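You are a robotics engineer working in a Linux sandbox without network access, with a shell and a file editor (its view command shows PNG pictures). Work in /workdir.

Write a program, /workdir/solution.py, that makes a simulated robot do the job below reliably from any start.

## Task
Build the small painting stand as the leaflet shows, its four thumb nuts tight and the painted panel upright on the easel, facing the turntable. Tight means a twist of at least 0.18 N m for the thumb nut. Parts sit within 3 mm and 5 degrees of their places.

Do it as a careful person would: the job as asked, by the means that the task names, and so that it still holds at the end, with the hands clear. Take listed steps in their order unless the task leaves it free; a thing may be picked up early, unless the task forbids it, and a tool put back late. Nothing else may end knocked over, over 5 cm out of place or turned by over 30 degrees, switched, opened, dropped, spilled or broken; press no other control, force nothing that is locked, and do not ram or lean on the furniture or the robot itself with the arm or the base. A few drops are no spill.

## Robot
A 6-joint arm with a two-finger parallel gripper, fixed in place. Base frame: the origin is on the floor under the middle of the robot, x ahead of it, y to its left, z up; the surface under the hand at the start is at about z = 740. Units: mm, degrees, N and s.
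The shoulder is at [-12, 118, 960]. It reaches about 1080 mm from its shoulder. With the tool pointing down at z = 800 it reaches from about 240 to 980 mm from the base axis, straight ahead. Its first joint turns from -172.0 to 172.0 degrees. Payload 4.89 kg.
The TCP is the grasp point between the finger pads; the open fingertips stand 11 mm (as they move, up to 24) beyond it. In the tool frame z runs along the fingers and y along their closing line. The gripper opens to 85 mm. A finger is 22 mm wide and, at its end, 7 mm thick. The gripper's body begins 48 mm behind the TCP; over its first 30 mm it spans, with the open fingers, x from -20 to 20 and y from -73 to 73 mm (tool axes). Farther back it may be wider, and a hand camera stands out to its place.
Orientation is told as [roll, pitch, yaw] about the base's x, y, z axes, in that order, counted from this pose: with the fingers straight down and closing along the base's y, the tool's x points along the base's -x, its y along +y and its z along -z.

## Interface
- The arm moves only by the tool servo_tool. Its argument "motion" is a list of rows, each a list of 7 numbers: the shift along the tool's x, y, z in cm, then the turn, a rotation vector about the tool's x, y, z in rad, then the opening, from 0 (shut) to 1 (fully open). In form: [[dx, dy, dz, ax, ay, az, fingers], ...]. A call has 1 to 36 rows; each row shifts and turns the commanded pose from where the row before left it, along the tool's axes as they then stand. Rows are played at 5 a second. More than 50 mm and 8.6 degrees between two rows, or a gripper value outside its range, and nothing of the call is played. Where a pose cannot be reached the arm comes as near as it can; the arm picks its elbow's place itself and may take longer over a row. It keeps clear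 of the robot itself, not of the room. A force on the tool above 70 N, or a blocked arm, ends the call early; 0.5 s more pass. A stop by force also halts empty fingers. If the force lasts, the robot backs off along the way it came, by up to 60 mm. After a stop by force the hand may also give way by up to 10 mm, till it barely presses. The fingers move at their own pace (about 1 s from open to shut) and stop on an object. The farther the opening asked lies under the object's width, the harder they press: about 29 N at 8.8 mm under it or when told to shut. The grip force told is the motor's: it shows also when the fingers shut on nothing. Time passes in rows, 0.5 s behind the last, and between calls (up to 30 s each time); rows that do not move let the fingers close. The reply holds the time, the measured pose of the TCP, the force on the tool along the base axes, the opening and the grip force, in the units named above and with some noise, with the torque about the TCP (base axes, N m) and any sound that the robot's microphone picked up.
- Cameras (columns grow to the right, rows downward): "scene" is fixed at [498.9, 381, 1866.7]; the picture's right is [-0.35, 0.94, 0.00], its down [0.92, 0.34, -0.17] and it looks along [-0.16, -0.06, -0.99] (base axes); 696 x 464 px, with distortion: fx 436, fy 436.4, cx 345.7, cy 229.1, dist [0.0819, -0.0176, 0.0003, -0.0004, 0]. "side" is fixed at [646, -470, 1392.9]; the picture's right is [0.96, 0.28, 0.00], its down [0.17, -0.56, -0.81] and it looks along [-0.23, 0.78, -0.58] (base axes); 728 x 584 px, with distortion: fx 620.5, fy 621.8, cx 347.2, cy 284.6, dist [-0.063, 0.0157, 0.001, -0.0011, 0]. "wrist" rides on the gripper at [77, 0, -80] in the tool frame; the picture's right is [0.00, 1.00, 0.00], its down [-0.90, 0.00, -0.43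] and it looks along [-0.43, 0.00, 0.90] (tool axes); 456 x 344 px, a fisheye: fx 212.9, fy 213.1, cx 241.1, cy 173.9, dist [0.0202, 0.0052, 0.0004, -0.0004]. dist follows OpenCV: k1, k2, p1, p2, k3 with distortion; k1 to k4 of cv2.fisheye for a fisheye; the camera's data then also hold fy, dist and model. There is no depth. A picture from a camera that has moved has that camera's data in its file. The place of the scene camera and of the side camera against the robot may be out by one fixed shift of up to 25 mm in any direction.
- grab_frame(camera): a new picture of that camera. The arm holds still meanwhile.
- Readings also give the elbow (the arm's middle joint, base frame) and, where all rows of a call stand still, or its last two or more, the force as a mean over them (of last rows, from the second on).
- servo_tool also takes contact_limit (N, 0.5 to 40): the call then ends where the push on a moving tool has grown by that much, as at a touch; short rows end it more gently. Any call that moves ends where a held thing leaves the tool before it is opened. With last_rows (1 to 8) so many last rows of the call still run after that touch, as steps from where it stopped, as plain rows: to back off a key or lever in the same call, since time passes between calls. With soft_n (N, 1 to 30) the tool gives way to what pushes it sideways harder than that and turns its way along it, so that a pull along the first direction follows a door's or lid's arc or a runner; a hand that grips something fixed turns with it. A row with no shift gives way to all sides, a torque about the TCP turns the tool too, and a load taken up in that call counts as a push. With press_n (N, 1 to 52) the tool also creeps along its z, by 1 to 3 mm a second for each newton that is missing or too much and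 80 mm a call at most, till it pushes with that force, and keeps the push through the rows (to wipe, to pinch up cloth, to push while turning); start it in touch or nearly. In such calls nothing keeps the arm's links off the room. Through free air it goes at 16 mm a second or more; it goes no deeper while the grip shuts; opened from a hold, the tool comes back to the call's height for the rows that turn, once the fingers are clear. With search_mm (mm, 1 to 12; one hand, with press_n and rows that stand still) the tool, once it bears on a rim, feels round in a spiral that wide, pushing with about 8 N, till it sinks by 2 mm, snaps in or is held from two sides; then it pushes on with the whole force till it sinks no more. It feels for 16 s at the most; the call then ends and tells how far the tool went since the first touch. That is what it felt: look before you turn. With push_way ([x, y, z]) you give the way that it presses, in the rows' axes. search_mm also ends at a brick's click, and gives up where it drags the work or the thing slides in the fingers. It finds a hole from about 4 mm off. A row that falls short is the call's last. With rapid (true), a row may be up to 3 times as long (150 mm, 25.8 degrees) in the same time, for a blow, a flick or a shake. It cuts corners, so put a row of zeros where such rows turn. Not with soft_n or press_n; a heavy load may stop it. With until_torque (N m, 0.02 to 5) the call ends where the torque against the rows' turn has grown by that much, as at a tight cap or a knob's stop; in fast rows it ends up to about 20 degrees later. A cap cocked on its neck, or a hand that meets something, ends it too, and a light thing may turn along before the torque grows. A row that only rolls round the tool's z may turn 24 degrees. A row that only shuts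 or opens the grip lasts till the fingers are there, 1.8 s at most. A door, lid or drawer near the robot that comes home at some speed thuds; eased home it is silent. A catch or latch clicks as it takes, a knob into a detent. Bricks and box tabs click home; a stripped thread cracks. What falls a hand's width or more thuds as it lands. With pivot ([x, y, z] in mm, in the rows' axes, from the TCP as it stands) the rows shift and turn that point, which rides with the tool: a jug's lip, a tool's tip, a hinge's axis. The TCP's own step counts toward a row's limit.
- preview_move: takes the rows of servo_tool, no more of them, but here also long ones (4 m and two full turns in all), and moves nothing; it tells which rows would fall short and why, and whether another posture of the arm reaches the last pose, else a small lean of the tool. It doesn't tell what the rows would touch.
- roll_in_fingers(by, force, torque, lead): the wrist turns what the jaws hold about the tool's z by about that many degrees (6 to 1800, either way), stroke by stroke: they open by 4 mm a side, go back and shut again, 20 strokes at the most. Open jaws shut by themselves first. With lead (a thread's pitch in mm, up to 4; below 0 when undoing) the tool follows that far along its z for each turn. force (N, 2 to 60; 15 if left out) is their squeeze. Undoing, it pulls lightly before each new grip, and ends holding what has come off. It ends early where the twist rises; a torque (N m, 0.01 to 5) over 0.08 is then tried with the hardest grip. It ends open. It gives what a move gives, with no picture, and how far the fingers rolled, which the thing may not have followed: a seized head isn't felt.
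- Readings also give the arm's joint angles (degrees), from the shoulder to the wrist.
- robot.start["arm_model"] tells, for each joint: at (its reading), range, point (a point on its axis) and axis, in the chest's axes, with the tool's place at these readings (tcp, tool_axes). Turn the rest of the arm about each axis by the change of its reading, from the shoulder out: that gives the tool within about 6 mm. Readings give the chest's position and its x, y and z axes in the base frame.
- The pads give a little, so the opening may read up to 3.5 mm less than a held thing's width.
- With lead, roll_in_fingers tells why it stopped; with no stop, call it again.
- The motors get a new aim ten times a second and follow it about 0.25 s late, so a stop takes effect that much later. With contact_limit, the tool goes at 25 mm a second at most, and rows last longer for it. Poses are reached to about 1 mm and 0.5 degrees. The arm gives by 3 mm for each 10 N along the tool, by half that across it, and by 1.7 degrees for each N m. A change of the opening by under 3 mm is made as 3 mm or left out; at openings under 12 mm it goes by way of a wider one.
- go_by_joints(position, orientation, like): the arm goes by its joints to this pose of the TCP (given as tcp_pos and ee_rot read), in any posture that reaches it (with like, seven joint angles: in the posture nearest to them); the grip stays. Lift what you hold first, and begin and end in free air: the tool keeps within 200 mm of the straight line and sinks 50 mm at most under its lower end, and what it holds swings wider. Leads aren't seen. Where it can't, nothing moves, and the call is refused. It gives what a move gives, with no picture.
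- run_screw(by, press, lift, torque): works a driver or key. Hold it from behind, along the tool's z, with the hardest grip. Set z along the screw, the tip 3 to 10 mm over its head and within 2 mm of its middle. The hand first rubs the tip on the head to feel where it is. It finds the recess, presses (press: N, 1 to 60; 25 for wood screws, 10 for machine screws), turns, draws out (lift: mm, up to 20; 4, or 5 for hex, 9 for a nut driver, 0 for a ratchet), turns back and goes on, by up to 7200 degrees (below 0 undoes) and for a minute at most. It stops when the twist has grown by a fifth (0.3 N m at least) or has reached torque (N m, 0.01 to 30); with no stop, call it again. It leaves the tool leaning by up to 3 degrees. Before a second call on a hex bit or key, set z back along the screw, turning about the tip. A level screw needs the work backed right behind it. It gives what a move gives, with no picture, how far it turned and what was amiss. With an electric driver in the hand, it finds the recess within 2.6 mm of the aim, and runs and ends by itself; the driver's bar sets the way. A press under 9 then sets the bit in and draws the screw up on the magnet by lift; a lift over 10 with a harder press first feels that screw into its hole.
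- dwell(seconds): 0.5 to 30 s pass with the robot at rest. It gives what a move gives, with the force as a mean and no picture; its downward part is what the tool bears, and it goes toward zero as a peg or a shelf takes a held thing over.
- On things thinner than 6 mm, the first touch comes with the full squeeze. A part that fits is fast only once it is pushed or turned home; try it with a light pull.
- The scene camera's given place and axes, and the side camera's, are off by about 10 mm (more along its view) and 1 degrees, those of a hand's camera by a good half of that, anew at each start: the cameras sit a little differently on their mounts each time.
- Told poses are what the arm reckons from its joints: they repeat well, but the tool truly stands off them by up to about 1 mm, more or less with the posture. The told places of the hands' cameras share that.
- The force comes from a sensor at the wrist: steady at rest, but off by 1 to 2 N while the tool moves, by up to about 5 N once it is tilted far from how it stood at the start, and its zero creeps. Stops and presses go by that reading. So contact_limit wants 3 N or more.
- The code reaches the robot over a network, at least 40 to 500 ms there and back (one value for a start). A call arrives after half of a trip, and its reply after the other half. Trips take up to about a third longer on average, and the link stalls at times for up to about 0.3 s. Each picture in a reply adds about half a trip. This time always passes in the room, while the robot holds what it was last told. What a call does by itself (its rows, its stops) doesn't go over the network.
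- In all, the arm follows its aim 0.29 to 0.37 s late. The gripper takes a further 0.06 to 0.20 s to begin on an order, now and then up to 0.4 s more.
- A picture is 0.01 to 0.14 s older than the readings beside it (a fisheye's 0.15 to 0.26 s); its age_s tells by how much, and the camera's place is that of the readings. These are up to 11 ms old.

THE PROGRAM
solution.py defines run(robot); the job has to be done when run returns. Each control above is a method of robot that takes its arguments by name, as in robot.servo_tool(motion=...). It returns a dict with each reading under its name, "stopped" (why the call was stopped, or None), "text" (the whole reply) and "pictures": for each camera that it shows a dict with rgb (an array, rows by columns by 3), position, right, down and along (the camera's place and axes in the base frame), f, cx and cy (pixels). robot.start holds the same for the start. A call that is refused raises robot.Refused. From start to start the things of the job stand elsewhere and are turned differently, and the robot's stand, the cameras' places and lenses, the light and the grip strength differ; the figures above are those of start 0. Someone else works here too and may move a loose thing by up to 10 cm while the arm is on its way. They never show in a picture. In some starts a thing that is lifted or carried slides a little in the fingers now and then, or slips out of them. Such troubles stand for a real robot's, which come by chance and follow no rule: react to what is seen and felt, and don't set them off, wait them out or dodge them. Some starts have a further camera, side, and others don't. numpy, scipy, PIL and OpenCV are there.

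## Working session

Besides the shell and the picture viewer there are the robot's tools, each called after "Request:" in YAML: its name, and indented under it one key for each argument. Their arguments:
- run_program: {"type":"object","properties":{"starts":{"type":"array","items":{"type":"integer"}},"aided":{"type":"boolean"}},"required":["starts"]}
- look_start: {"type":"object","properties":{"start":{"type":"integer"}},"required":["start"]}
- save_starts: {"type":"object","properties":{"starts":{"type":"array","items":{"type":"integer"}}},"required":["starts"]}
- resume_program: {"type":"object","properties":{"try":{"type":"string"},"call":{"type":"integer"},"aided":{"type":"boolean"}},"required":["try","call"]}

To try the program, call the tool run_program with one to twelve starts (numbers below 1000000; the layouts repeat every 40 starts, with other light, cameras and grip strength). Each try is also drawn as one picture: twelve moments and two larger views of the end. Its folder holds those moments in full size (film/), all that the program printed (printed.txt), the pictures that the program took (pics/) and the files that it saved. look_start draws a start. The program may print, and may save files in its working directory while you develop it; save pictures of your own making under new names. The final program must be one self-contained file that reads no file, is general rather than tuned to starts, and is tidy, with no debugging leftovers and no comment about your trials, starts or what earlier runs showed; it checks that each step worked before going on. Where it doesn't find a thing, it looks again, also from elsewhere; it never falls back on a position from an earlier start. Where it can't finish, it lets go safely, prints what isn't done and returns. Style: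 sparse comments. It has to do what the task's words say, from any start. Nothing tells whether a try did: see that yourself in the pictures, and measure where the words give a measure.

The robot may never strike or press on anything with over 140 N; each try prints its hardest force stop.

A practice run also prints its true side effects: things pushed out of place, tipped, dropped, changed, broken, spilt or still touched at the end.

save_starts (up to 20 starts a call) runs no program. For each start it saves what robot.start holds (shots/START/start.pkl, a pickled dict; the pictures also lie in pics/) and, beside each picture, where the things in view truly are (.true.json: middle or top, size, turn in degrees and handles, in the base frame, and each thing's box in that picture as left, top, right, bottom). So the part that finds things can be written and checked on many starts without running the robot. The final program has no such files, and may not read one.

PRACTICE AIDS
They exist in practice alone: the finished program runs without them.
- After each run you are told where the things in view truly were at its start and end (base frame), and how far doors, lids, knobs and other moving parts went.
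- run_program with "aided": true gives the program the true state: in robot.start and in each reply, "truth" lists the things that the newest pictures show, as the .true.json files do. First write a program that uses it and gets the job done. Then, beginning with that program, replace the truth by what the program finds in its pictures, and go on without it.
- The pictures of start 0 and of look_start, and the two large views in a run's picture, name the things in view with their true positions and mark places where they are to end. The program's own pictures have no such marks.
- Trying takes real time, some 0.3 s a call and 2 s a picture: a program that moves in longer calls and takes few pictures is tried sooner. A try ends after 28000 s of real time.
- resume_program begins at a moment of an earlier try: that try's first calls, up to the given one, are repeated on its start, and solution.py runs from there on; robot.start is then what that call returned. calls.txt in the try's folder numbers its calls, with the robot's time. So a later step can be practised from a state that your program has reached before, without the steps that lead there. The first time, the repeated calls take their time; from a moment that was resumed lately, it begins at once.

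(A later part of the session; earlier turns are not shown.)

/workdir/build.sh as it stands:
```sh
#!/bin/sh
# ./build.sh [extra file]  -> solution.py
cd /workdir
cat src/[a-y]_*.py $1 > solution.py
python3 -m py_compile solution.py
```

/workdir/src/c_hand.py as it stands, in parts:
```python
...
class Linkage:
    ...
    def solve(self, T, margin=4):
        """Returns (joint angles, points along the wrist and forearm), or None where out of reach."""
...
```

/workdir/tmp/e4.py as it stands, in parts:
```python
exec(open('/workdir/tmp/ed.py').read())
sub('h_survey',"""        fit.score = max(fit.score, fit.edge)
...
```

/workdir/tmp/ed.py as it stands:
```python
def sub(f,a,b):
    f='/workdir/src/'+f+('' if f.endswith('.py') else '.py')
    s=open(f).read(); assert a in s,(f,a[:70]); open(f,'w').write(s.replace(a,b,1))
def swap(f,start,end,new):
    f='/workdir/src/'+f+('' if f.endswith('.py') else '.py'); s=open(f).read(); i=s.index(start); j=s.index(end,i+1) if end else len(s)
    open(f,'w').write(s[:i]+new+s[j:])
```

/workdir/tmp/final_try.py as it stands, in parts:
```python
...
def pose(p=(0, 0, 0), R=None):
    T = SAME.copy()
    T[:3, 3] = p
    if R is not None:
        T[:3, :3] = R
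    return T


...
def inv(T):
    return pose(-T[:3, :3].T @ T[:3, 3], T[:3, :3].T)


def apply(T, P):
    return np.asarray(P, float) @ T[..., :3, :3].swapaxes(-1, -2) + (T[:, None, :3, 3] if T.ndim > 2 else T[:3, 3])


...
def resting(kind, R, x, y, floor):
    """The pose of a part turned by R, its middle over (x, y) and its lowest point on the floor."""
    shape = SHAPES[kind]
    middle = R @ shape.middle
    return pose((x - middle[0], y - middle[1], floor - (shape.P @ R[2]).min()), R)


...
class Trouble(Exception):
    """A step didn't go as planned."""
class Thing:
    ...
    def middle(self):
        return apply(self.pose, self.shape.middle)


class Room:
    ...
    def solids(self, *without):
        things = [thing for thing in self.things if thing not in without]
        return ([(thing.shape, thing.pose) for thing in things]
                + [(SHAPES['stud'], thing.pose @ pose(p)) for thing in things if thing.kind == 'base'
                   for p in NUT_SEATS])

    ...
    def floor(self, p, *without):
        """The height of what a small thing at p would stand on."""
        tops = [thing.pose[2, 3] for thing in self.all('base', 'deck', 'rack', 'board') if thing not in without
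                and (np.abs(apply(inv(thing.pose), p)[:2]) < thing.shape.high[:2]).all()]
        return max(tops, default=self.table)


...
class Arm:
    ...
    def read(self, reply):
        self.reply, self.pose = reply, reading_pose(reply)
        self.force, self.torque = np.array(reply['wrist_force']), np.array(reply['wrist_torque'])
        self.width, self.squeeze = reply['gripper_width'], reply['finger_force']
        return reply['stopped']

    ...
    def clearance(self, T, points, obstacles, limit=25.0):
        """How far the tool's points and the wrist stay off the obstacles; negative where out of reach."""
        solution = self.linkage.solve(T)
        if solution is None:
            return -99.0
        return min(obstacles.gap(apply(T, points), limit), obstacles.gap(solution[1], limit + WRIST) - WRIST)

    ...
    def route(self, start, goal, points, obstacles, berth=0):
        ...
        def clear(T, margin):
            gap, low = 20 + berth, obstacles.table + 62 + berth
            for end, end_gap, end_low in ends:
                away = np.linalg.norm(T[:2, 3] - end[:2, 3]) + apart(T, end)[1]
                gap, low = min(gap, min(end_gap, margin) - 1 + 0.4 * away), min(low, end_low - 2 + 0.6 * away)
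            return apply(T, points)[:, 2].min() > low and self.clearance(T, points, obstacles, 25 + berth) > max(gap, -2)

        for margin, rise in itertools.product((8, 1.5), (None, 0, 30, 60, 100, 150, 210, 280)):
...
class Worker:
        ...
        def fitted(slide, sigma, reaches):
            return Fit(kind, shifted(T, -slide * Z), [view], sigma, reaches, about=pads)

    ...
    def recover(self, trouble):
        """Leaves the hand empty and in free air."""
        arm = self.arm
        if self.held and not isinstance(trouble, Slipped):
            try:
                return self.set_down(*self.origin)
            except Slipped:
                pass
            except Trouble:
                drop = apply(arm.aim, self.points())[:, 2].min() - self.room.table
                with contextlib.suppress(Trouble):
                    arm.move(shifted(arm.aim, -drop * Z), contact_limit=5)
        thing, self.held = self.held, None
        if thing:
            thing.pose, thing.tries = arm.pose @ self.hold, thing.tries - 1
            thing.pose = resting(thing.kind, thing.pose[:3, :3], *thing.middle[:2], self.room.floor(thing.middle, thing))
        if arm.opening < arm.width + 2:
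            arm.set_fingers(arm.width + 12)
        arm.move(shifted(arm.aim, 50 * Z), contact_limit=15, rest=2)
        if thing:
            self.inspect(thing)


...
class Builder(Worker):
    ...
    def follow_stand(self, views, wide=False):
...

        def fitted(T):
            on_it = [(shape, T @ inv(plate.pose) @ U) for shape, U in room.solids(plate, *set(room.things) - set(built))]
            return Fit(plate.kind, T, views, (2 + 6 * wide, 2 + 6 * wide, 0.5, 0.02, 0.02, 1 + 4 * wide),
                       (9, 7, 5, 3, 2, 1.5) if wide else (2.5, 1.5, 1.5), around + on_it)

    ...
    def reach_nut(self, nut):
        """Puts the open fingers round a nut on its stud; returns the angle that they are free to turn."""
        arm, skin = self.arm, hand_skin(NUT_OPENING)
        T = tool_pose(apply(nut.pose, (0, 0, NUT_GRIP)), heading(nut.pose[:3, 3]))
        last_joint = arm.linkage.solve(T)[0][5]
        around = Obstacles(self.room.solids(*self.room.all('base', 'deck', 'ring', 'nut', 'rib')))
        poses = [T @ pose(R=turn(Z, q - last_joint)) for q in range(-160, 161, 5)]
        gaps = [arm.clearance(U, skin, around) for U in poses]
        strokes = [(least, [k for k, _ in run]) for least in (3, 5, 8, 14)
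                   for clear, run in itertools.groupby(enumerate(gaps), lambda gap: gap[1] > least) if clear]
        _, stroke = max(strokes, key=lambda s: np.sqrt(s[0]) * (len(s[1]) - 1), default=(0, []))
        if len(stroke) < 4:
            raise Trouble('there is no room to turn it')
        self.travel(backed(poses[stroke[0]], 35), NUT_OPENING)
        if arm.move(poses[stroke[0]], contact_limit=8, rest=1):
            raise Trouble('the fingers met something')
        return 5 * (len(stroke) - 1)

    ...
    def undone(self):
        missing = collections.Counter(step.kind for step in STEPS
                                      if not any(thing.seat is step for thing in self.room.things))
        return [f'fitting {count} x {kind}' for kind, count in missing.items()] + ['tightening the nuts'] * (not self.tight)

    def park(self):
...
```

```bash
cd /workdir && cp -r src tmp/src_bak10 && cat > tmp/e1.py <<'EOF'
exec(open('/workdir/tmp/ed.py').read())
sub('g_arm', """            return apply(T, points)[:, 2].min() > low and self.clearance(T, points, obstacles, 25 + berth) > max(gap, -2)
""", """            return (apply(T, points)[:, 2].min() > low
                    and self.clearance(T, points, obstacles, 25 + berth) > max(gap, -2))
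""")
sub('k_work', """            thing.pose = resting(thing.kind, thing.pose[:3, :3], *thing.middle[:2], self.room.floor(thing.middle, thing))
""", """            floor = self.room.floor(thing.middle, thing)
            thing.pose = resting(thing.kind, thing.pose[:3, :3], *thing.middle[:2], floor)
""")
sub('m_job', """        def fitted(T):
            on_it = [(shape, T @ inv(plate.pose) @ U) for shape, U in room.solids(plate, *set(room.things) - set(built))]
""", """        def fitted(T):
            loose = set(room.things) - set(built)
            on_it = [(shape, T @ inv(plate.pose) @ U) for shape, U in room.solids(plate, *loose)]
""")
sub('m_job', """        return [f'fitting {count} x {kind}' for kind, count in missing.items()] + ['tightening the nuts'] * (not self.tight)
""", """        fitting = [f'fitting {count} x {kind}' for kind, count in missing.items()]
        return fitting if self.tight else fitting + ['tightening the nuts']
""")
sub('m_job', """        last_joint = arm.linkage.solve(T)[0][5]
""", """        solution = arm.linkage.solve(T)
        if not solution:
            raise Trouble('a nut is out of reach')
        last_joint = solution[0][5]
""")
EOF
python3 tmp/e1.py && ./build.sh && grep -n "def solve" -A28 src/c_hand.py
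```

```text
67:    def solve(self, T, margin=4):
68-        """Returns (joint angles, points along the wrist and forearm), or None where out of reach."""
69-        along = T[:3, 2]
70-        w3 = T[:3, 3] - self.hand * along - self.foot
71-        radius = np.hypot(*w3[:2])
72-        if radius < self.offset + 60:
73-            return None
74-        q1 = heading(w3) - np.degrees(np.arcsin(self.offset / radius))
75-        out, side = turn(Z, q1).T[:2]
76-        q5 = angle(side, along)
77-        axis = unit(np.cross(along, side))
78-        w2 = w3 - self.wrist * axis
79-        r, h = w2 @ out, w2[2]
80-        cos = (r * r + h * h - self.upper ** 2 - self.fore ** 2) / (2 * self.upper * self.fore)
81-        if not -1 < cos < np.cos(np.radians(14)) or not 22 < q5 < 158:
82-            return None
83-        q3 = np.arccos(cos)
84-        q2 = np.arctan2(r, h) - np.arctan2(self.fore * np.sin(q3), self.upper + self.fore * np.cos(q3))
85-        q4 = q2 + q3 + np.arctan2(axis[2], axis @ out)
86-        q6 = np.arctan2(np.cross(axis, -T[:3, 0]) @ along, axis @ -T[:3, 0])
87-        q = np.r_[q1, np.degrees([q2, q3, q4]), q5, np.degrees(q6)]
88-        if (q < self.limits[:, 0] + margin).any() or (q > self.limits[:, 1] - margin).any():
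89-            return None
90-        if q[2] > 156 or q[1] < np.interp(q1, *MAST):
91-            return None
92-        w1 = w2 - self.wrist_offset * side
93-        elbow = self.upper * (np.sin(q2) * out + np.cos(q2) * Z)
94-        links = [w3, w3 - 30 * along, w2, w2 - 30 * axis, (w1 + w2) / 2, w1, w1 - 30 * side]
95-        return q, self.foot + np.array(links + [w1 + (elbow - w1) * s for s in (0.2, 0.4, 0.6)])
```

Request:
run_program:
  starts: [151,152,159,142,143,144,145,146,148,149,150,160]

```text
start 151: the program ran to its end; ended at 1626 s after 719 calls; force stops 0; side effects: none; picture: runs/032_start151/film.png
truly, at the start (base frame, mm): steel base plate middle [416.0, 372.0, 772.0], turned -44.0 degrees; truss rib middle [498.0, 239.0, 768.0], turned -54.0 degrees; truss rib middle [521.0, 206.0, 768.0], turned -54.0 degrees; deck plate middle [310.0, 545.0, 758.0], turned -46.0 degrees; ring arm middle [750.0, 120.0, 757.0], turned -45.0 degrees; easel cheek middle [549.0, 177.0, 812.0], turned -54.0 degrees; easel cheek middle [573.0, 145.0, 812.0], turned -54.0 degrees; cross bar middle [693.0, 423.0, 751.0], turned -26.0 degrees; cross bar middle [597.0, 375.0, 751.0], turned -116.0 degrees; small turntable middle [203.0, 419.0, 750.0], turned -176.0 degrees; rinse cup middle [377.0, 758.0, 766.0], turned 108.0 degrees; palette dish middle [330.0, 826.0, 749.0], turned 51.0 degrees; painted panel middle [696.0, 307.0, 834.0], turned -54.0 degrees; thumb nut middle [224.0, 784.0, 753.0], turned -146.0 degrees; thumb nut middle [251.0, 306.0, 748.0], turned 114.0 degrees; thumb nut middle [419.0, 643.0, 748.0], turned -46.0 degrees
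truly, at the end (base frame, mm): steel base plate middle [415.0, 372.0, 772.0], turned -44.0 degrees; truss rib middle [465.0, 323.0, 761.0], turned -44.0 degrees; truss rib middle [365.0, 421.0, 761.0], turned -44.0 degrees; deck plate middle [416.0, 372.0, 781.0], turned -44.0 degrees; ring arm middle [487.0, 302.0, 787.0], turned -44.0 degrees; easel cheek middle [493.0, 382.0, 839.0], turned -44.0 degrees; easel cheek middle [425.0, 450.0, 839.0], turned -45.0 degrees; cross bar middle [479.0, 437.0, 824.0], turned -45.0 degrees; cross bar middle [467.0, 424.0, 896.0], turned 135.0 degrees; small turntable middle [375.0, 330.0, 787.0], turned 169.0 degrees; rinse cup middle [470.0, 262.0, 790.0], turned 79.0 degrees; palette dish middle [522.0, 324.0, 794.0], turned 49.0 degrees; painted panel middle [455.0, 411.0, 882.0], turned -45.0 degrees; thumb nut middle [402.0, 259.0, 798.0], turned -96.0 degrees; thumb nut middle [428.0, 485.0, 793.0], turned 95.0 degrees; thumb nut middle [528.0, 387.0, 798.0], turned -105.0 degrees
The painting stand is built.

start 152: the program ran to its end; ended at 1647 s after 746 calls; force stops 0; side effects: none; picture: runs/032_start152/film.png
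truly, at the start (base frame, mm): steel base plate middle [499.0, 460.0, 772.0], turned -40.0 degrees; truss rib middle [589.0, 267.0, 768.0], turned -45.0 degrees; truss rib middle [617.0, 238.0, 768.0], turned -45.0 degrees; deck plate middle [361.0, 644.0, 758.0], turned -44.0 degrees; ring arm middle [837.0, 207.0, 757.0], turned -46.0 degrees; easel cheek middle [650.0, 214.0, 812.0], turned -45.0 degrees; easel cheek middle [678.0, 186.0, 812.0], turned -45.0 degrees; cross bar middle [704.0, 427.0, 751.0], turned -136.0 degrees; cross bar middle [694.0, 557.0, 751.0], turned 152.0 degrees; small turntable middle [231.0, 721.0, 754.0], turned -45.0 degrees; rinse cup middle [222.0, 539.0, 766.0], turned -46.0 degrees; palette dish middle [280.0, 771.0, 762.0], turned -45.0 degrees; painted panel middle [773.0, 366.0, 834.0], turned -45.0 degrees; thumb nut middle [330.0, 414.0, 748.0], turned 161.0 degrees; thumb nut middle [186.0, 773.0, 748.0], turned -164.0 degrees; thumb nut middle [277.0, 511.0, 748.0], turned -30.0 degrees
truly, at the end (base frame, mm): steel base plate middle [499.0, 460.0, 772.0], turned -40.0 degrees; truss rib middle [553.0, 415.0, 761.0], turned -40.0 degrees; truss rib middle [445.0, 504.0, 761.0], turned -40.0 degrees; deck plate middle [499.0, 460.0, 781.0], turned -40.0 degrees; ring arm middle [577.0, 397.0, 787.0], turned -40.0 degrees; easel cheek middle [502.0, 538.0, 839.0], turned -40.0 degrees; easel cheek middle [575.0, 477.0, 839.0], turned -40.0 degrees; cross bar middle [546.0, 516.0, 896.0], turned 140.0 degrees; cross bar middle [557.0, 530.0, 824.0], turned 140.0 degrees; small turntable middle [462.0, 415.0, 787.0], turned -82.0 degrees; rinse cup middle [564.0, 356.0, 790.0], turned -88.0 degrees; palette dish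 middle [610.0, 422.0, 794.0], turned -74.0 degrees; painted panel middle [533.0, 503.0, 882.0], turned -40.0 degrees; thumb nut middle [502.0, 574.0, 793.0], turned 149.0 degrees; thumb nut middle [610.0, 485.0, 798.0], turned 82.0 degrees; thumb nut middle [388.0, 435.0, 793.0], turned -118.0 degrees
The painting stand is built.

start 159: the program ran to its end; ended at 2270 s after 874 calls; force stops 0; side effects: none; picture: runs/032_start159/film.png
truly, at the start (base frame, mm): steel base plate middle [503.0, 568.0, 772.0], turned 128.0 degrees; truss rib middle [479.0, 293.0, 768.0], turned -43.0 degrees; truss rib middle [508.0, 265.0, 768.0], turned -43.0 degrees; deck plate middle [260.0, 666.0, 758.0], turned -45.0 degrees; ring arm middle [708.0, 217.0, 757.0], turned -41.0 degrees; easel cheek middle [542.0, 242.0, 812.0], turned -43.0 degrees; easel cheek middle [571.0, 215.0, 812.0], turned -43.0 degrees; cross bar middle [569.0, 457.0, 751.0], turned 47.0 degrees; cross bar middle [387.0, 356.0, 751.0], turned 38.0 degrees; small turntable middle [190.0, 802.0, 754.0], turned -44.0 degrees; rinse cup middle [350.0, 801.0, 766.0], turned -25.0 degrees; palette dish middle [313.0, 511.0, 749.0], turned -135.0 degrees; painted panel middle [660.0, 398.0, 834.0], turned -43.0 degrees; thumb nut middle [236.0, 934.0, 748.0], turned 174.0 degrees; thumb nut middle [240.0, 829.0, 760.0], turned -131.0 degrees; thumb nut middle [78.0, 595.0, 748.0], turned -23.0 degrees
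truly, at the end (base frame, mm): steel base plate middle [503.0, 568.0, 772.0], turned 128.0 degrees; truss rib middle [460.0, 623.0, 761.0], turned -52.0 degrees; truss rib middle [546.0, 512.0, 761.0], turned -52.0 degrees; deck plate middle [503.0, 568.0, 781.0], turned 128.0 degrees; ring arm middle [441.0, 646.0, 787.0], turned 128.0 degrees; easel cheek middle [484.0, 492.0, 839.0], turned 127.0 degrees; easel cheek middle [425.0, 568.0, 839.0], turned 128.0 degrees; cross bar middle [446.0, 523.0, 896.0], turned 128.0 degrees; cross bar middle [432.0, 512.0, 824.0], turned 128.0 degrees; small turntable middle [549.0, 602.0, 787.0], turned -65.0 degrees; rinse cup middle [464.0, 683.0, 790.0], turned -32.0 degrees; palette dish middle [404.0, 630.0, 794.0], turned -142.0 degrees; painted panel middle [461.0, 534.0, 882.0], turned 128.0 degrees; thumb nut middle [617.0, 568.0, 793.0], turned 65.0 degrees; thumb nut middle [389.0, 568.0, 798.0], turned -168.0 degrees; thumb nut middle [475.0, 457.0, 793.0], turned -90.0 degrees
The painting stand is built.

start 142: the program ran to its end; ended at 1962 s after 763 calls; force stops 0; side effects: none; picture: runs/032_start142/film.png
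truly, at the start (base frame, mm): steel base plate middle [731.0, 80.0, 772.0], turned -92.0 degrees; truss rib middle [658.0, -138.0, 768.0], turned -89.0 degrees; truss rib middle [658.0, -178.0, 768.0], turned -89.0 degrees; deck plate middle [753.0, 285.0, 758.0], turned -89.0 degrees; ring arm middle [751.0, -356.0, 757.0], turned -92.0 degrees; easel cheek middle [664.0, -218.0, 812.0], turned -89.0 degrees; easel cheek middle [665.0, -258.0, 812.0], turned -89.0 degrees; cross bar middle [931.0, -132.0, 751.0], turned 99.0 degrees; cross bar middle [823.0, -43.0, 751.0], turned 174.0 degrees; small turntable middle [558.0, 195.0, 750.0], turned -127.0 degrees; rinse cup middle [952.0, 427.0, 764.0], turned 89.0 degrees; palette dish middle [949.0, 236.0, 749.0], turned 147.0 degrees; painted panel middle [859.0, -196.0, 834.0], turned -89.0 degrees; thumb nut middle [554.0, 329.0, 748.0], turned -142.0 degrees; thumb nut middle [910.0, 331.0, 748.0], turned -127.0 degrees; thumb nut middle [716.0, 507.0, 748.0], turned 106.0 degrees
truly, at the end (base frame, mm): steel base plate middle [731.0, 80.0, 772.0], turned -92.0 degrees; truss rib middle [729.0, 10.0, 761.0], turned -92.0 degrees; truss rib middle [733.0, 150.0, 761.0], turned -92.0 degrees; deck plate middle [732.0, 80.0, 781.0], turned -92.0 degrees; ring arm middle [728.0, -21.0, 787.0], turned -92.0 degrees; easel cheek middle [795.0, 125.0, 839.0], turned -92.0 degrees; easel cheek middle [792.0, 29.0, 839.0], turned -92.0 degrees; cross bar middle [805.0, 77.0, 896.0], turned -92.0 degrees; cross bar middle [823.0, 77.0, 824.0], turned -92.0 degrees; small turntable middle [673.0, 81.0, 787.0], turned -130.0 degrees; rinse cup middle [687.0, -35.0, 790.0], turned 57.0 degrees; palette dish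 middle [767.0, -32.0, 794.0], turned 175.0 degrees; painted panel middle [787.0, 78.0, 882.0], turned -92.0 degrees; thumb nut middle [643.0, 153.0, 793.0], turned -173.0 degrees; thumb nut middle [818.0, 7.0, 798.0], turned -172.0 degrees; thumb nut middle [639.0, 13.0, 798.0], turned -18.0 degrees
The painting stand is built.

start 143: the program ran to its end; ended at 1799 s after 753 calls; force stops 0; side effects: none; picture: runs/032_start143/film.png
truly, at the start (base frame, mm): steel base plate middle [588.0, 539.0, 772.0], turned 48.0 degrees; truss rib middle [599.0, 274.0, 768.0], turned -43.0 degrees; truss rib middle [629.0, 247.0, 768.0], turned -43.0 degrees; deck plate middle [318.0, 579.0, 758.0], turned -40.0 degrees; ring arm middle [773.0, 149.0, 757.0], turned -43.0 degrees; easel cheek middle [662.0, 224.0, 812.0], turned -43.0 degrees; easel cheek middle [691.0, 197.0, 812.0], turned -43.0 degrees; cross bar middle [535.0, 394.0, 751.0], turned 126.0 degrees; cross bar middle [445.0, 287.0, 751.0], turned -14.0 degrees; small turntable middle [434.0, 876.0, 750.0], turned 91.0 degrees; rinse cup middle [278.0, 800.0, 778.0], turned -39.0 degrees; palette dish middle [453.0, 730.0, 749.0], turned -84.0 degrees; painted panel middle [779.0, 381.0, 834.0], turned -43.0 degrees; thumb nut middle [337.0, 404.0, 748.0], turned 149.0 degrees; thumb nut middle [184.0, 730.0, 760.0], turned -7.0 degrees; thumb nut middle [175.0, 488.0, 748.0], turned 129.0 degrees
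truly, at the end (base frame, mm): steel base plate middle [588.0, 538.0, 772.0], turned 48.0 degrees; truss rib middle [635.0, 590.0, 761.0], turned -132.0 degrees; truss rib middle [540.0, 486.0, 761.0], turned 48.0 degrees; deck plate middle [588.0, 539.0, 781.0], turned 47.0 degrees; ring arm middle [654.0, 613.0, 787.0], turned 48.0 degrees; easel cheek middle [575.0, 616.0, 839.0], turned 48.0 degrees; easel cheek middle [510.0, 545.0, 839.0], turned 47.0 degrees; cross bar middle [534.0, 588.0, 896.0], turned 47.0 degrees; cross bar middle [521.0, 600.0, 824.0], turned 48.0 degrees; small turntable middle [630.0, 499.0, 787.0], turned 63.0 degrees; rinse cup middle [695.0, 597.0, 790.0], turned -74.0 degrees; palette dish middle [632.0, 646.0, 794.0], turned -80.0 degrees; painted panel middle [547.0, 575.0, 882.0], turned 47.0 degrees; thumb nut middle [701.0, 530.0, 798.0], turned 104.0 degrees; thumb nut middle [474.0, 547.0, 793.0], turned -52.0 degrees; thumb nut middle [607.0, 426.0, 793.0], turned 84.0 degrees
The painting stand is built.

start 144: the program ran to its end; ended at 1415 s after 694 calls; force stops 0; side effects: none; picture: runs/032_start144/film.png
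truly, at the start (base frame, mm): steel base plate middle [435.0, 416.0, 772.0], turned -46.0 degrees; truss rib middle [512.0, 177.0, 768.0], turned -46.0 degrees; truss rib middle [539.0, 148.0, 768.0], turned -46.0 degrees; deck plate middle [303.0, 563.0, 758.0], turned -49.0 degrees; ring arm middle [728.0, 78.0, 757.0], turned -43.0 degrees; easel cheek middle [571.0, 124.0, 812.0], turned -46.0 degrees; easel cheek middle [599.0, 95.0, 812.0], turned -46.0 degrees; cross bar middle [636.0, 213.0, 762.0], turned -46.0 degrees; cross bar middle [620.0, 359.0, 751.0], turned 79.0 degrees; small turntable middle [160.0, 651.0, 754.0], turned -45.0 degrees; rinse cup middle [368.0, 745.0, 766.0], turned -101.0 degrees; palette dish middle [434.0, 687.0, 749.0], turned 97.0 degrees; painted panel middle [698.0, 272.0, 834.0], turned -46.0 degrees; thumb nut middle [87.0, 598.0, 760.0], turned 79.0 degrees; thumb nut middle [266.0, 366.0, 748.0], turned 32.0 degrees; thumb nut middle [192.0, 771.0, 748.0], turned -67.0 degrees
truly, at the end (base frame, mm): steel base plate middle [434.0, 415.0, 772.0], turned -46.0 degrees; truss rib middle [483.0, 366.0, 761.0], turned -46.0 degrees; truss rib middle [386.0, 466.0, 761.0], turned -46.0 degrees; deck plate middle [434.0, 416.0, 781.0], turned -46.0 degrees; ring arm middle [504.0, 344.0, 787.0], turned -46.0 degrees; easel cheek middle [512.0, 424.0, 839.0], turned -46.0 degrees; easel cheek middle [446.0, 494.0, 839.0], turned -46.0 degrees; cross bar middle [499.0, 479.0, 824.0], turned -46.0 degrees; cross bar middle [487.0, 466.0, 896.0], turned -46.0 degrees; small turntable middle [392.0, 376.0, 787.0], turned -75.0 degrees; rinse cup middle [486.0, 305.0, 790.0], turned -139.0 degrees; palette dish middle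 [539.0, 365.0, 794.0], turned 100.0 degrees; painted panel middle [474.0, 454.0, 882.0], turned -46.0 degrees; thumb nut middle [548.0, 428.0, 798.0], turned 31.0 degrees; thumb nut middle [321.0, 403.0, 793.0], turned -43.0 degrees; thumb nut middle [450.0, 528.0, 793.0], turned -174.0 degrees
The painting stand is built.

start 145: the program ran to its end; ended at 1468 s after 698 calls; force stops 0; side effects: none; picture: runs/032_start145/film.png
truly, at the start (base frame, mm): steel base plate middle [458.0, 381.0, 772.0], turned -47.0 degrees; truss rib middle [521.0, 122.0, 768.0], turned -45.0 degrees; truss rib middle [549.0, 94.0, 768.0], turned -45.0 degrees; deck plate middle [294.0, 500.0, 758.0], turned -46.0 degrees; ring arm middle [732.0, 41.0, 757.0], turned -46.0 degrees; easel cheek middle [581.0, 70.0, 812.0], turned -45.0 degrees; easel cheek middle [610.0, 41.0, 812.0], turned -45.0 degrees; cross bar middle [347.0, 159.0, 751.0], turned -23.0 degrees; cross bar middle [610.0, 286.0, 751.0], turned 28.0 degrees; small turntable middle [160.0, 580.0, 754.0], turned -45.0 degrees; rinse cup middle [350.0, 718.0, 766.0], turned -145.0 degrees; palette dish middle [209.0, 629.0, 762.0], turned -45.0 degrees; painted panel middle [705.0, 221.0, 834.0], turned -45.0 degrees; thumb nut middle [30.0, 462.0, 753.0], turned 139.0 degrees; thumb nut middle [134.0, 402.0, 748.0], turned -48.0 degrees; thumb nut middle [110.0, 625.0, 748.0], turned 25.0 degrees
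truly, at the end (base frame, mm): steel base plate middle [458.0, 381.0, 772.0], turned -46.0 degrees; truss rib middle [506.0, 331.0, 761.0], turned -47.0 degrees; truss rib middle [409.0, 432.0, 761.0], turned -46.0 degrees; deck plate middle [458.0, 382.0, 781.0], turned -46.0 degrees; ring arm middle [528.0, 309.0, 787.0], turned -46.0 degrees; easel cheek middle [469.0, 459.0, 839.0], turned -46.0 degrees; easel cheek middle [536.0, 390.0, 839.0], turned -46.0 degrees; cross bar middle [523.0, 444.0, 824.0], turned -46.0 degrees; cross bar middle [510.0, 432.0, 896.0], turned -46.0 degrees; small turntable middle [416.0, 341.0, 787.0], turned -76.0 degrees; rinse cup middle [510.0, 270.0, 790.0], turned -176.0 degrees; palette dish middle [563.0, 329.0, 794.0], turned -61.0 degrees; painted panel middle [497.0, 420.0, 882.0], turned -46.0 degrees; thumb nut middle [475.0, 494.0, 793.0], turned 157.0 degrees; thumb nut middle [441.0, 268.0, 798.0], turned -128.0 degrees; thumb nut middle [344.0, 370.0, 793.0], turned -77.0 degrees
The painting stand is built.

start 146: the program ran to its end; ended at 1515 s after 681 calls; force stops 0; side effects: none; picture: runs/032_start146/film.png
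truly, at the start (base frame, mm): steel base plate middle [588.0, 432.0, 772.0], turned -102.0 degrees; truss rib middle [634.0, 234.0, 768.0], turned -47.0 degrees; truss rib middle [662.0, 205.0, 768.0], turned -47.0 degrees; deck plate middle [402.0, 595.0, 758.0], turned -45.0 degrees; ring arm middle [841.0, 123.0, 757.0], turned -50.0 degrees; easel cheek middle [693.0, 180.0, 812.0], turned -47.0 degrees; easel cheek middle [721.0, 151.0, 812.0], turned -47.0 degrees; cross bar middle [759.0, 269.0, 762.0], turned -47.0 degrees; cross bar middle [807.0, 469.0, 751.0], turned 148.0 degrees; small turntable middle [372.0, 376.0, 750.0], turned -57.0 degrees; rinse cup middle [479.0, 738.0, 766.0], turned -117.0 degrees; palette dish middle [316.0, 723.0, 761.0], turned 122.0 degrees; painted panel middle [822.0, 327.0, 834.0], turned -47.0 degrees; thumb nut middle [276.0, 645.0, 760.0], turned 165.0 degrees; thumb nut middle [268.0, 482.0, 748.0], turned 73.0 degrees; thumb nut middle [192.0, 627.0, 760.0], turned 101.0 degrees
truly, at the end (base frame, mm): steel base plate middle [588.0, 432.0, 772.0], turned -102.0 degrees; truss rib middle [573.0, 363.0, 761.0], turned -102.0 degrees; truss rib middle [602.0, 500.0, 761.0], turned -102.0 degrees; deck plate middle [588.0, 432.0, 781.0], turned -102.0 degrees; ring arm middle [568.0, 333.0, 787.0], turned -102.0 degrees; easel cheek middle [659.0, 466.0, 839.0], turned -102.0 degrees; easel cheek middle [639.0, 372.0, 839.0], turned -102.0 degrees; cross bar middle [677.0, 413.0, 824.0], turned 78.0 degrees; cross bar middle [659.0, 416.0, 896.0], turned -102.0 degrees; small turntable middle [531.0, 443.0, 787.0], turned -70.0 degrees; rinse cup middle [526.0, 326.0, 790.0], turned -143.0 degrees; palette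 dish middle [605.0, 316.0, 794.0], turned 65.0 degrees; painted panel middle [642.0, 420.0, 882.0], turned -102.0 degrees; thumb nut middle [662.0, 345.0, 798.0], turned 104.0 degrees; thumb nut middle [485.0, 381.0, 798.0], turned 15.0 degrees; thumb nut middle [690.0, 482.0, 793.0], turned 43.0 degrees
The painting stand is built.

start 148: the program ran to its end; ended at 1771 s after 710 calls; force stops 0; side effects: none; picture: runs/032_start148/film.png
truly, at the start (base frame, mm): steel base plate middle [368.0, 419.0, 772.0], turned -43.0 degrees; truss rib middle [417.0, 209.0, 768.0], turned -50.0 degrees; truss rib middle [442.0, 178.0, 768.0], turned -50.0 degrees; deck plate middle [240.0, 567.0, 758.0], turned -48.0 degrees; ring arm middle [685.0, 108.0, 757.0], turned -46.0 degrees; easel cheek middle [473.0, 151.0, 812.0], turned -50.0 degrees; easel cheek middle [498.0, 120.0, 812.0], turned -50.0 degrees; cross bar middle [594.0, 126.0, 751.0], turned -135.0 degrees; cross bar middle [551.0, 443.0, 751.0], turned -40.0 degrees; small turntable middle [156.0, 427.0, 750.0], turned 53.0 degrees; rinse cup middle [390.0, 642.0, 766.0], turned 119.0 degrees; palette dish middle [333.0, 706.0, 749.0], turned -135.0 degrees; painted panel middle [610.0, 291.0, 834.0], turned -50.0 degrees; thumb nut middle [187.0, 715.0, 760.0], turned -114.0 degrees; thumb nut middle [88.0, 658.0, 760.0], turned -90.0 degrees; thumb nut middle [293.0, 750.0, 748.0], turned 79.0 degrees
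truly, at the end (base frame, mm): steel base plate middle [368.0, 419.0, 772.0], turned -43.0 degrees; truss rib middle [419.0, 371.0, 761.0], turned -43.0 degrees; truss rib middle [316.0, 466.0, 761.0], turned -43.0 degrees; deck plate middle [368.0, 419.0, 781.0], turned -43.0 degrees; ring arm middle [441.0, 350.0, 787.0], turned -43.0 degrees; easel cheek middle [445.0, 431.0, 839.0], turned -43.0 degrees; easel cheek middle [375.0, 497.0, 839.0], turned -43.0 degrees; cross bar middle [429.0, 485.0, 824.0], turned -43.0 degrees; cross bar middle [417.0, 472.0, 896.0], turned 137.0 degrees; small turntable middle [327.0, 376.0, 795.0], turned 0.0 degrees; rinse cup middle [424.0, 310.0, 790.0], turned 90.0 degrees; palette dish middle [475.0, 374.0, 794.0], turned -133.0 degrees; painted panel middle [404.0, 460.0, 882.0], turned -43.0 degrees; thumb nut middle [480.0, 437.0, 798.0], turned -171.0 degrees; thumb nut middle [358.0, 305.0, 798.0], turned -149.0 degrees; thumb nut middle [378.0, 532.0, 793.0], turned 32.0 degrees
The painting stand is built.

start 149: the program ran to its end; ended at 1598 s after 723 calls; force stops 0; side effects: none; picture: runs/032_start149/film.png
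truly, at the start (base frame, mm): steel base plate middle [392.0, 368.0, 772.0], turned -38.0 degrees; truss rib middle [453.0, 122.0, 768.0], turned -45.0 degrees; truss rib middle [481.0, 94.0, 768.0], turned -45.0 degrees; deck plate middle [225.0, 489.0, 758.0], turned -45.0 degrees; ring arm middle [653.0, 12.0, 757.0], turned -36.0 degrees; easel cheek middle [514.0, 70.0, 812.0], turned -45.0 degrees; easel cheek middle [542.0, 42.0, 812.0], turned -45.0 degrees; cross bar middle [552.0, 299.0, 751.0], turned 47.0 degrees; cross bar middle [694.0, 256.0, 751.0], turned -50.0 degrees; small turntable middle [89.0, 580.0, 754.0], turned -45.0 degrees; rinse cup middle [19.0, 554.0, 778.0], turned -137.0 degrees; palette dish middle [180.0, 634.0, 761.0], turned 160.0 degrees; painted panel middle [636.0, 222.0, 834.0], turned -45.0 degrees; thumb nut middle [178.0, 315.0, 748.0], turned -180.0 degrees; thumb nut middle [49.0, 627.0, 748.0], turned -137.0 degrees; thumb nut middle [37.0, 477.0, 760.0], turned 91.0 degrees
truly, at the end (base frame, mm): steel base plate middle [391.0, 369.0, 772.0], turned -38.0 degrees; truss rib middle [446.0, 326.0, 761.0], turned -38.0 degrees; truss rib middle [336.0, 411.0, 761.0], turned 142.0 degrees; deck plate middle [391.0, 369.0, 781.0], turned -38.0 degrees; ring arm middle [471.0, 307.0, 787.0], turned -38.0 degrees; easel cheek middle [468.0, 389.0, 839.0], turned -37.0 degrees; easel cheek middle [391.0, 447.0, 839.0], turned -38.0 degrees; cross bar middle [436.0, 427.0, 896.0], turned -37.0 degrees; cross bar middle [447.0, 441.0, 824.0], turned -37.0 degrees; small turntable middle [355.0, 323.0, 787.0], turned -83.0 degrees; rinse cup middle [458.0, 266.0, 790.0], turned 171.0 degrees; palette dish middle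 [502.0, 334.0, 794.0], turned 151.0 degrees; painted panel middle [424.0, 413.0, 882.0], turned -37.0 degrees; thumb nut middle [501.0, 397.0, 798.0], turned 132.0 degrees; thumb nut middle [281.0, 340.0, 793.0], turned 99.0 degrees; thumb nut middle [391.0, 483.0, 793.0], turned -1.0 degrees
The painting stand is built.

start 150: the program ran to its end; ended at 1424 s after 686 calls; force stops 0; side effects: none; picture: runs/032_start150/film.png
truly, at the start (base frame, mm): steel base plate middle [416.0, 341.0, 772.0], turned 135.0 degrees; truss rib middle [454.0, 156.0, 768.0], turned -50.0 degrees; truss rib middle [480.0, 126.0, 768.0], turned -50.0 degrees; deck plate middle [250.0, 503.0, 758.0], turned -43.0 degrees; ring arm middle [600.0, -34.0, 757.0], turned -44.0 degrees; easel cheek middle [510.0, 99.0, 812.0], turned -50.0 degrees; easel cheek middle [536.0, 69.0, 812.0], turned -50.0 degrees; cross bar middle [580.0, 185.0, 762.0], turned -50.0 degrees; cross bar middle [577.0, 395.0, 751.0], turned -41.0 degrees; small turntable middle [75.0, 585.0, 754.0], turned -48.0 degrees; rinse cup middle [281.0, 703.0, 766.0], turned -92.0 degrees; palette dish middle [191.0, 650.0, 761.0], turned 148.0 degrees; painted panel middle [646.0, 241.0, 834.0], turned -50.0 degrees; thumb nut middle [181.0, 725.0, 760.0], turned -146.0 degrees; thumb nut middle [213.0, 306.0, 748.0], turned 131.0 degrees; thumb nut middle [376.0, 602.0, 748.0], turned 163.0 degrees
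truly, at the end (base frame, mm): steel base plate middle [416.0, 340.0, 772.0], turned 135.0 degrees; truss rib middle [366.0, 390.0, 761.0], turned -45.0 degrees; truss rib middle [465.0, 291.0, 761.0], turned -45.0 degrees; deck plate middle [416.0, 340.0, 781.0], turned 135.0 degrees; ring arm middle [344.0, 411.0, 787.0], turned 135.0 degrees; easel cheek middle [406.0, 262.0, 839.0], turned 135.0 degrees; easel cheek middle [338.0, 329.0, 839.0], turned 135.0 degrees; cross bar middle [351.0, 275.0, 824.0], turned -45.0 degrees; cross bar middle [364.0, 288.0, 896.0], turned -45.0 degrees; small turntable middle [456.0, 380.0, 787.0], turned -92.0 degrees; rinse cup middle [362.0, 450.0, 790.0], turned -108.0 degrees; palette dish middle [309.0, 390.0, 794.0], turned 132.0 degrees; painted panel middle [377.0, 301.0, 882.0], turned 135.0 degrees; thumb nut middle [430.0, 453.0, 798.0], turned 151.0 degrees; thumb nut middle [529.0, 354.0, 793.0], turned 88.0 degrees; thumb nut middle [303.0, 326.0, 798.0], turned 57.0 degrees
The painting stand is built.

start 160: the program ran to its end; ended at 1587 s after 723 calls; force stops 0; side effects: none; picture: runs/032_start160/film.png
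truly, at the start (base frame, mm): steel base plate middle [374.0, 311.0, 772.0], turned 123.0 degrees; truss rib middle [499.0, 173.0, 768.0], turned -36.0 degrees; truss rib middle [532.0, 150.0, 768.0], turned -36.0 degrees; deck plate middle [272.0, 532.0, 758.0], turned -46.0 degrees; ring arm middle [750.0, 117.0, 757.0], turned -45.0 degrees; easel cheek middle [568.0, 131.0, 812.0], turned -36.0 degrees; easel cheek middle [600.0, 108.0, 812.0], turned -36.0 degrees; cross bar middle [579.0, 497.0, 751.0], turned -28.0 degrees; cross bar middle [639.0, 264.0, 762.0], turned -36.0 degrees; small turntable middle [114.0, 464.0, 750.0], turned 26.0 degrees; rinse cup middle [163.0, 612.0, 778.0], turned 38.0 degrees; palette dish middle [255.0, 809.0, 749.0], turned 57.0 degrees; painted panel middle [665.0, 301.0, 834.0], turned -36.0 degrees; thumb nut middle [0.0, 492.0, 748.0], turned 96.0 degrees; thumb nut middle [148.0, 341.0, 748.0], turned -49.0 degrees; thumb nut middle [433.0, 520.0, 748.0], turned -143.0 degrees
truly, at the end (base frame, mm): steel base plate middle [374.0, 310.0, 772.0], turned 123.0 degrees; truss rib middle [337.0, 369.0, 761.0], turned -57.0 degrees; truss rib middle [411.0, 251.0, 761.0], turned 122.0 degrees; deck plate middle [374.0, 309.0, 781.0], turned 122.0 degrees; ring arm middle [319.0, 394.0, 787.0], turned 122.0 degrees; easel cheek middle [295.0, 316.0, 839.0], turned 123.0 degrees; easel cheek middle [347.0, 235.0, 839.0], turned 122.0 degrees; cross bar middle [297.0, 261.0, 824.0], turned 123.0 degrees; cross bar middle [312.0, 270.0, 896.0], turned 123.0 degrees; small turntable middle [422.0, 340.0, 787.0], turned -14.0 degrees; rinse cup middle [345.0, 429.0, 790.0], turned 11.0 degrees; palette dish middle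 [280.0, 381.0, 794.0], turned 26.0 degrees; painted panel middle [327.0, 280.0, 882.0], turned 123.0 degrees; thumb nut middle [412.0, 418.0, 798.0], turned 48.0 degrees; thumb nut middle [260.0, 321.0, 798.0], turned -98.0 degrees; thumb nut middle [488.0, 300.0, 793.0], turned -170.0 degrees
The painting stand is built.
```

```bash
cd /workdir && grep -n "STEP" runs/032_start148/log.txt | tail -5; awk '/STEP 14/,/STEP 15/' runs/032_start148/log.txt | cut -c1-260; awk '/STEP 16/,0' runs/032_start148/log.txt | cut -c1-220; for d in runs/032_*; do echo $d $(grep -c TROUBLE $d/log.txt); grep TROUBLE $d/log.txt | cut -c1-120; done
```

```text
277:601  1492 STEP 14 dish cpu 180.54
292:624  1544 STEP 15 turntable cpu 185.95
324:678  1679 STEP 16 panel cpu 213.05
342:701  1747 STEP 17 review cpu 232.42
355:709  1764 STEP 18 end cpu 234.51
601  1492 STEP 14 dish cpu 180.54
605  1502 pic [ 329.4 706. 826. -180. 2.6 -149.8]
607  1506 pic [342.8 688. 822. 180. 16.4 -60.1]
607  1506 inspect dish <[333. 706.2 739.5 -0. -0. 0.3] d[ 0. 0.1 0.1 -0. -0. -0. ] e0.82 c0.68 s0.75 n178>
610  1515 pic [ 332.4 705.7 828.9 -179.8 0.1 -119.8]
610  1515 pick <[333. 705.9 739.7 -0. 0. 150.3] d[-0.1 -0.3 0.2 -0. -0. -0. ] e0.85 c0.66 s0.76 n89> 1.22 [ 0. 0. 29.8 180. 0. 90. ] [ 333. 706.2 769.3 -180. -0. -119.7] False [474.4 372.6 785.1 -0. 0. 151.8]
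615  1526 grip 51.20 36.90 [ 0.3 -0.4 0. ] [ 0.1 0.3 0.1 0.2 -0.1 0.1]
619  1535 pic [ 473.6 372. 839.5 -180. -0.1 -118.2]
619  1535 hold <[473.6 372.4 809.8 0.3 -0.1 151.8] d[-0.5 0.1 -0. -0. -0. 0. ] e0.80 c0.56 s0.68 n53> <[473.5 372.3 810. 0.4 -0.2 151.8] d[-0.3 0.1 -4.2 -0.1 0. 0. ] e0.80 c0.56 s0.68 n53> [ 0.2 -0.3 0.2 0. -0.1 -0. ]
619  1535 stand deck <[367.7 418.7 785.4 0. 0. -43. ] d[ 0.5 0.2 0.3 0. 0. -0.1] e0.83 c0.76 s0.79 n224>
620  1538 entry False 9.56 [ 0.7 0.1 9.6 0.2 -0. -0. ] [-0.2 0.1 -0.5]
621  1541 down True -1.04 [-0. -0.3 -1. -0.1 0.4 -0. ] [-0.2 -0.2 -0.4] [ 0.1 -0.1 0. ]
624  1544 pic [ 473.9 371.9 873.2 -180. 0. -118.2]
624  1544 stand deck <[367.7 418.4 785.9 -0. 0. -43. ] d[ 0.3 -0.2 0.8 0. 0. -0. ] e0.71 c0.73 s0.72 n301>
624  1544 check dish <[474.8 372.4 784.6 -0.1 1.1 -43.2] d[ 0.2 -0.2 -0.5 0.6 0.9 -0. ] e0.77 c0.73 s0.75 n88> [ -0.2 0.3 -1. -0.1 0.4 -165. ]
624  1544 STEP 15 turntable cpu 185.95
678  1679 STEP 16 panel cpu 213.05
682  1687 pic [ 570.7 227. 970.7 180. 16.3 -120.2]
684  1693 pic [ 675.6 255.1 970.8 -179.8 16.4 -30. ]
684  1693 inspect panel <[613.1 293.2 744.6 3.8 -0. -50.5] d[ 0. 0. -0. 0. -0. -0.] e0.75 c0.35 s0.73 n381>
684  1693 paint [613.1 293.2 744.6 3.8 -0. -50.5] 16.63
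684  1693 paint [604.1 285.8 922.3 176.2 0. 129.5] -30.75
684  1693 paint [613.1 293.2 744.6 -3.8 0. 129.5] -3.40
684  1693 paint [ 604.1 285.8 922.3 -176.2 -0. -50.5] -5.15
687  1718 pic [601.2 283.7 978.2 176.2 -0.1 129.5]
687  1718 pick <[612.9 292.4 744.6 3.7 -0. -50.6] d[-0.1 -0.7 -0.1 -0.1 0.1 -0.1] e0.98 c0.64 s0.81 n228> 2.41 [ 0. 0. 174.2 180. 0. 180. ] [604.3 285.9 918.4 176.2 0. 129.5] False [391.6 445.1 795.5 -12. -0. -42.9]
692  1728 grip 4.00 34.20 [ 0. -0.3 0.1] [-0.2 0.2 -0.3 -0.1 0.1 0. ]
696  1736 pic [ 422. 477.4 1002. -167.9 -0.3 136.9]
696  1736 stand deck <[367.4 418.6 784.6 -0. 0. -42.9] d[ 0.1 -0.5 -0.5 -0. 0. 0. ] e0.86 c0.67 s0.77 n325>
697  1739 entry False 22.10 [-0.8 -0. 22.1 -0.1 0.2 -0.1] [-0.3 0.4 0.7]
698  1744 down True -0.84 [-1.2 -0.2 -0.8 -0.1 0.2 -0.1] [0.1 0.2 1.3] [-0. -0. 0.]
701  1747 pic [ 424.4 480.4 1023.9 -167.8 -0.3 136.9]
701  1747 stand deck <[367.4 418.6 785.1 -0. 0. -42.9] d[-0. -0.3 -0. -0. 0. -0. ] e0.85 c0.63 s0.74 n319>
701  1747 check panel <[392.8 442.9 795.9 -12.8 -0.7 -42.8] d[ 1.2 -0.3 0.1 -1. 0. 0.1] e0.77 c0.27 s0.52 n241> [-1.2 -0.1 -0.8 -0.1 0.2 -0.1]
701  1747 STEP 17 review cpu 232.42
705  1755 pic [ 288.4 464.3 933.9 -179.8 16.5 150. ]
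707  1760 pic [ 321.8 340.5 934.6 -179.9 16.7 -119.8]
709  1764 pic [ 494.4 345.1 996.9 -179.9 16.6 -29.9]
709  1764 stand deck <[367.2 418.6 784.4 -0. 0. -42.8] d[-0.2 -0.1 -0.8 -0. 0. 0.1] e0.76 c0.63 s0.69 n769>
709  1764 check cheek <[444.3 430.9 783.9 -0.4 0.1 -42.9] d[-0. -0.3 -1.3 -0.2 0.3 -0. ] e0.75 c0.33 s0.54 n161> [-0. 0. -0. 0. 0. 0.]
709  1764 check cheek <[373.9 496.6 783.8 -0.5 0.8 -42.5] d[ 0.5 -0.3 -1.3 0.1 0.9 0.4] e0.73 c0.47 s0.60 n164> [ 0. -0. 0. 0. 0. 0.]
709  1764 check bar <[429.1 485.2 812.4 -0.8 0.1 -42.7] d[ 0.1 -0. -0.8 -0.5 0.6 0.1] e0.85 c0.52 s0.69 n108> [-0. -0. 0. 0. 0. 0.]
709  1764 check bar <[418. 471.9 885. 0.1 0.2 -43.7] d[ 1.4 0.1 -0.1 0.2 0.1 -0.8] e0.71 c0.48 s0.60 n64> [-0. 0. 0. 0. 0. 0.]
709  1764 check cup <[424. 309.9 763.2 0.1 -0.2 -43.1] d[-0.4 -0.4 -1.9 -0. -0.2 0. ] e0.72 c0.71 s0.72 n205> [0. 0. 0. 0. 0. 0.]
709  1764 check dish <[474.4 373.1 784.2 -0.7 -0.2 -43.1] d[-0.1 0.4 -0.9 -0.7 0.3 0. ] e0.75 c0.56 s0.66 n160> [0. 0. 0. 0. 0. 0.]
709  1764 check turntable <[326.4 375.6 775.7 -0.1 0.1 -42.9] d[-1.4 -0.6 -1.4 0. 0.1 -0. ] e1.00 c0.80 s0.90 n168> [ 0. -0. 0. 0. 0. 0.]
709  1764 check panel <[390.1 444.6 795.2 -12.9 -0. -43. ] d[-0.5 0.8 -0.6 -0.7 0.6 -0.1] e0.81 c0.13 s0.47 n497> [-0. 0. -0. -0. 0. -0.]
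709  1764 STEP 18 end cpu 234.51
runs/032_start142 1
194   493 TROUBLE Trouble('the grip missed it')
runs/032_start143 4
132   310 TROUBLE Trouble('it does not sit in its place')
162   372 TROUBLE Trouble('it does not sit in its place')
184   426 TROUBLE Slipped('it slipped out of the fingers')
256   575 TROUBLE Trouble('the grip missed it')
runs/032_start144 2
 98   198 TROUBLE Slipped('it slipped out of the fingers')
168   316 TROUBLE Slipped('it slipped out of the fingers')
runs/032_start145 0
runs/032_start146 0
runs/032_start148 1
645  1593 TROUBLE Slipped('it slipped out of the fingers')
runs/032_start149 0
runs/032_start150 0
runs/032_start151 1
167   358 TROUBLE Trouble('the grip missed it')
runs/032_start152 1
657  1452 TROUBLE Trouble('the grip missed it')
runs/032_start159 2
511  1160 TROUBLE Trouble('it does not sit in its place')
597  1560 TROUBLE Trouble('no grip suits it')
runs/032_start160 1
142   310 TROUBLE Trouble('the grip missed it')
```

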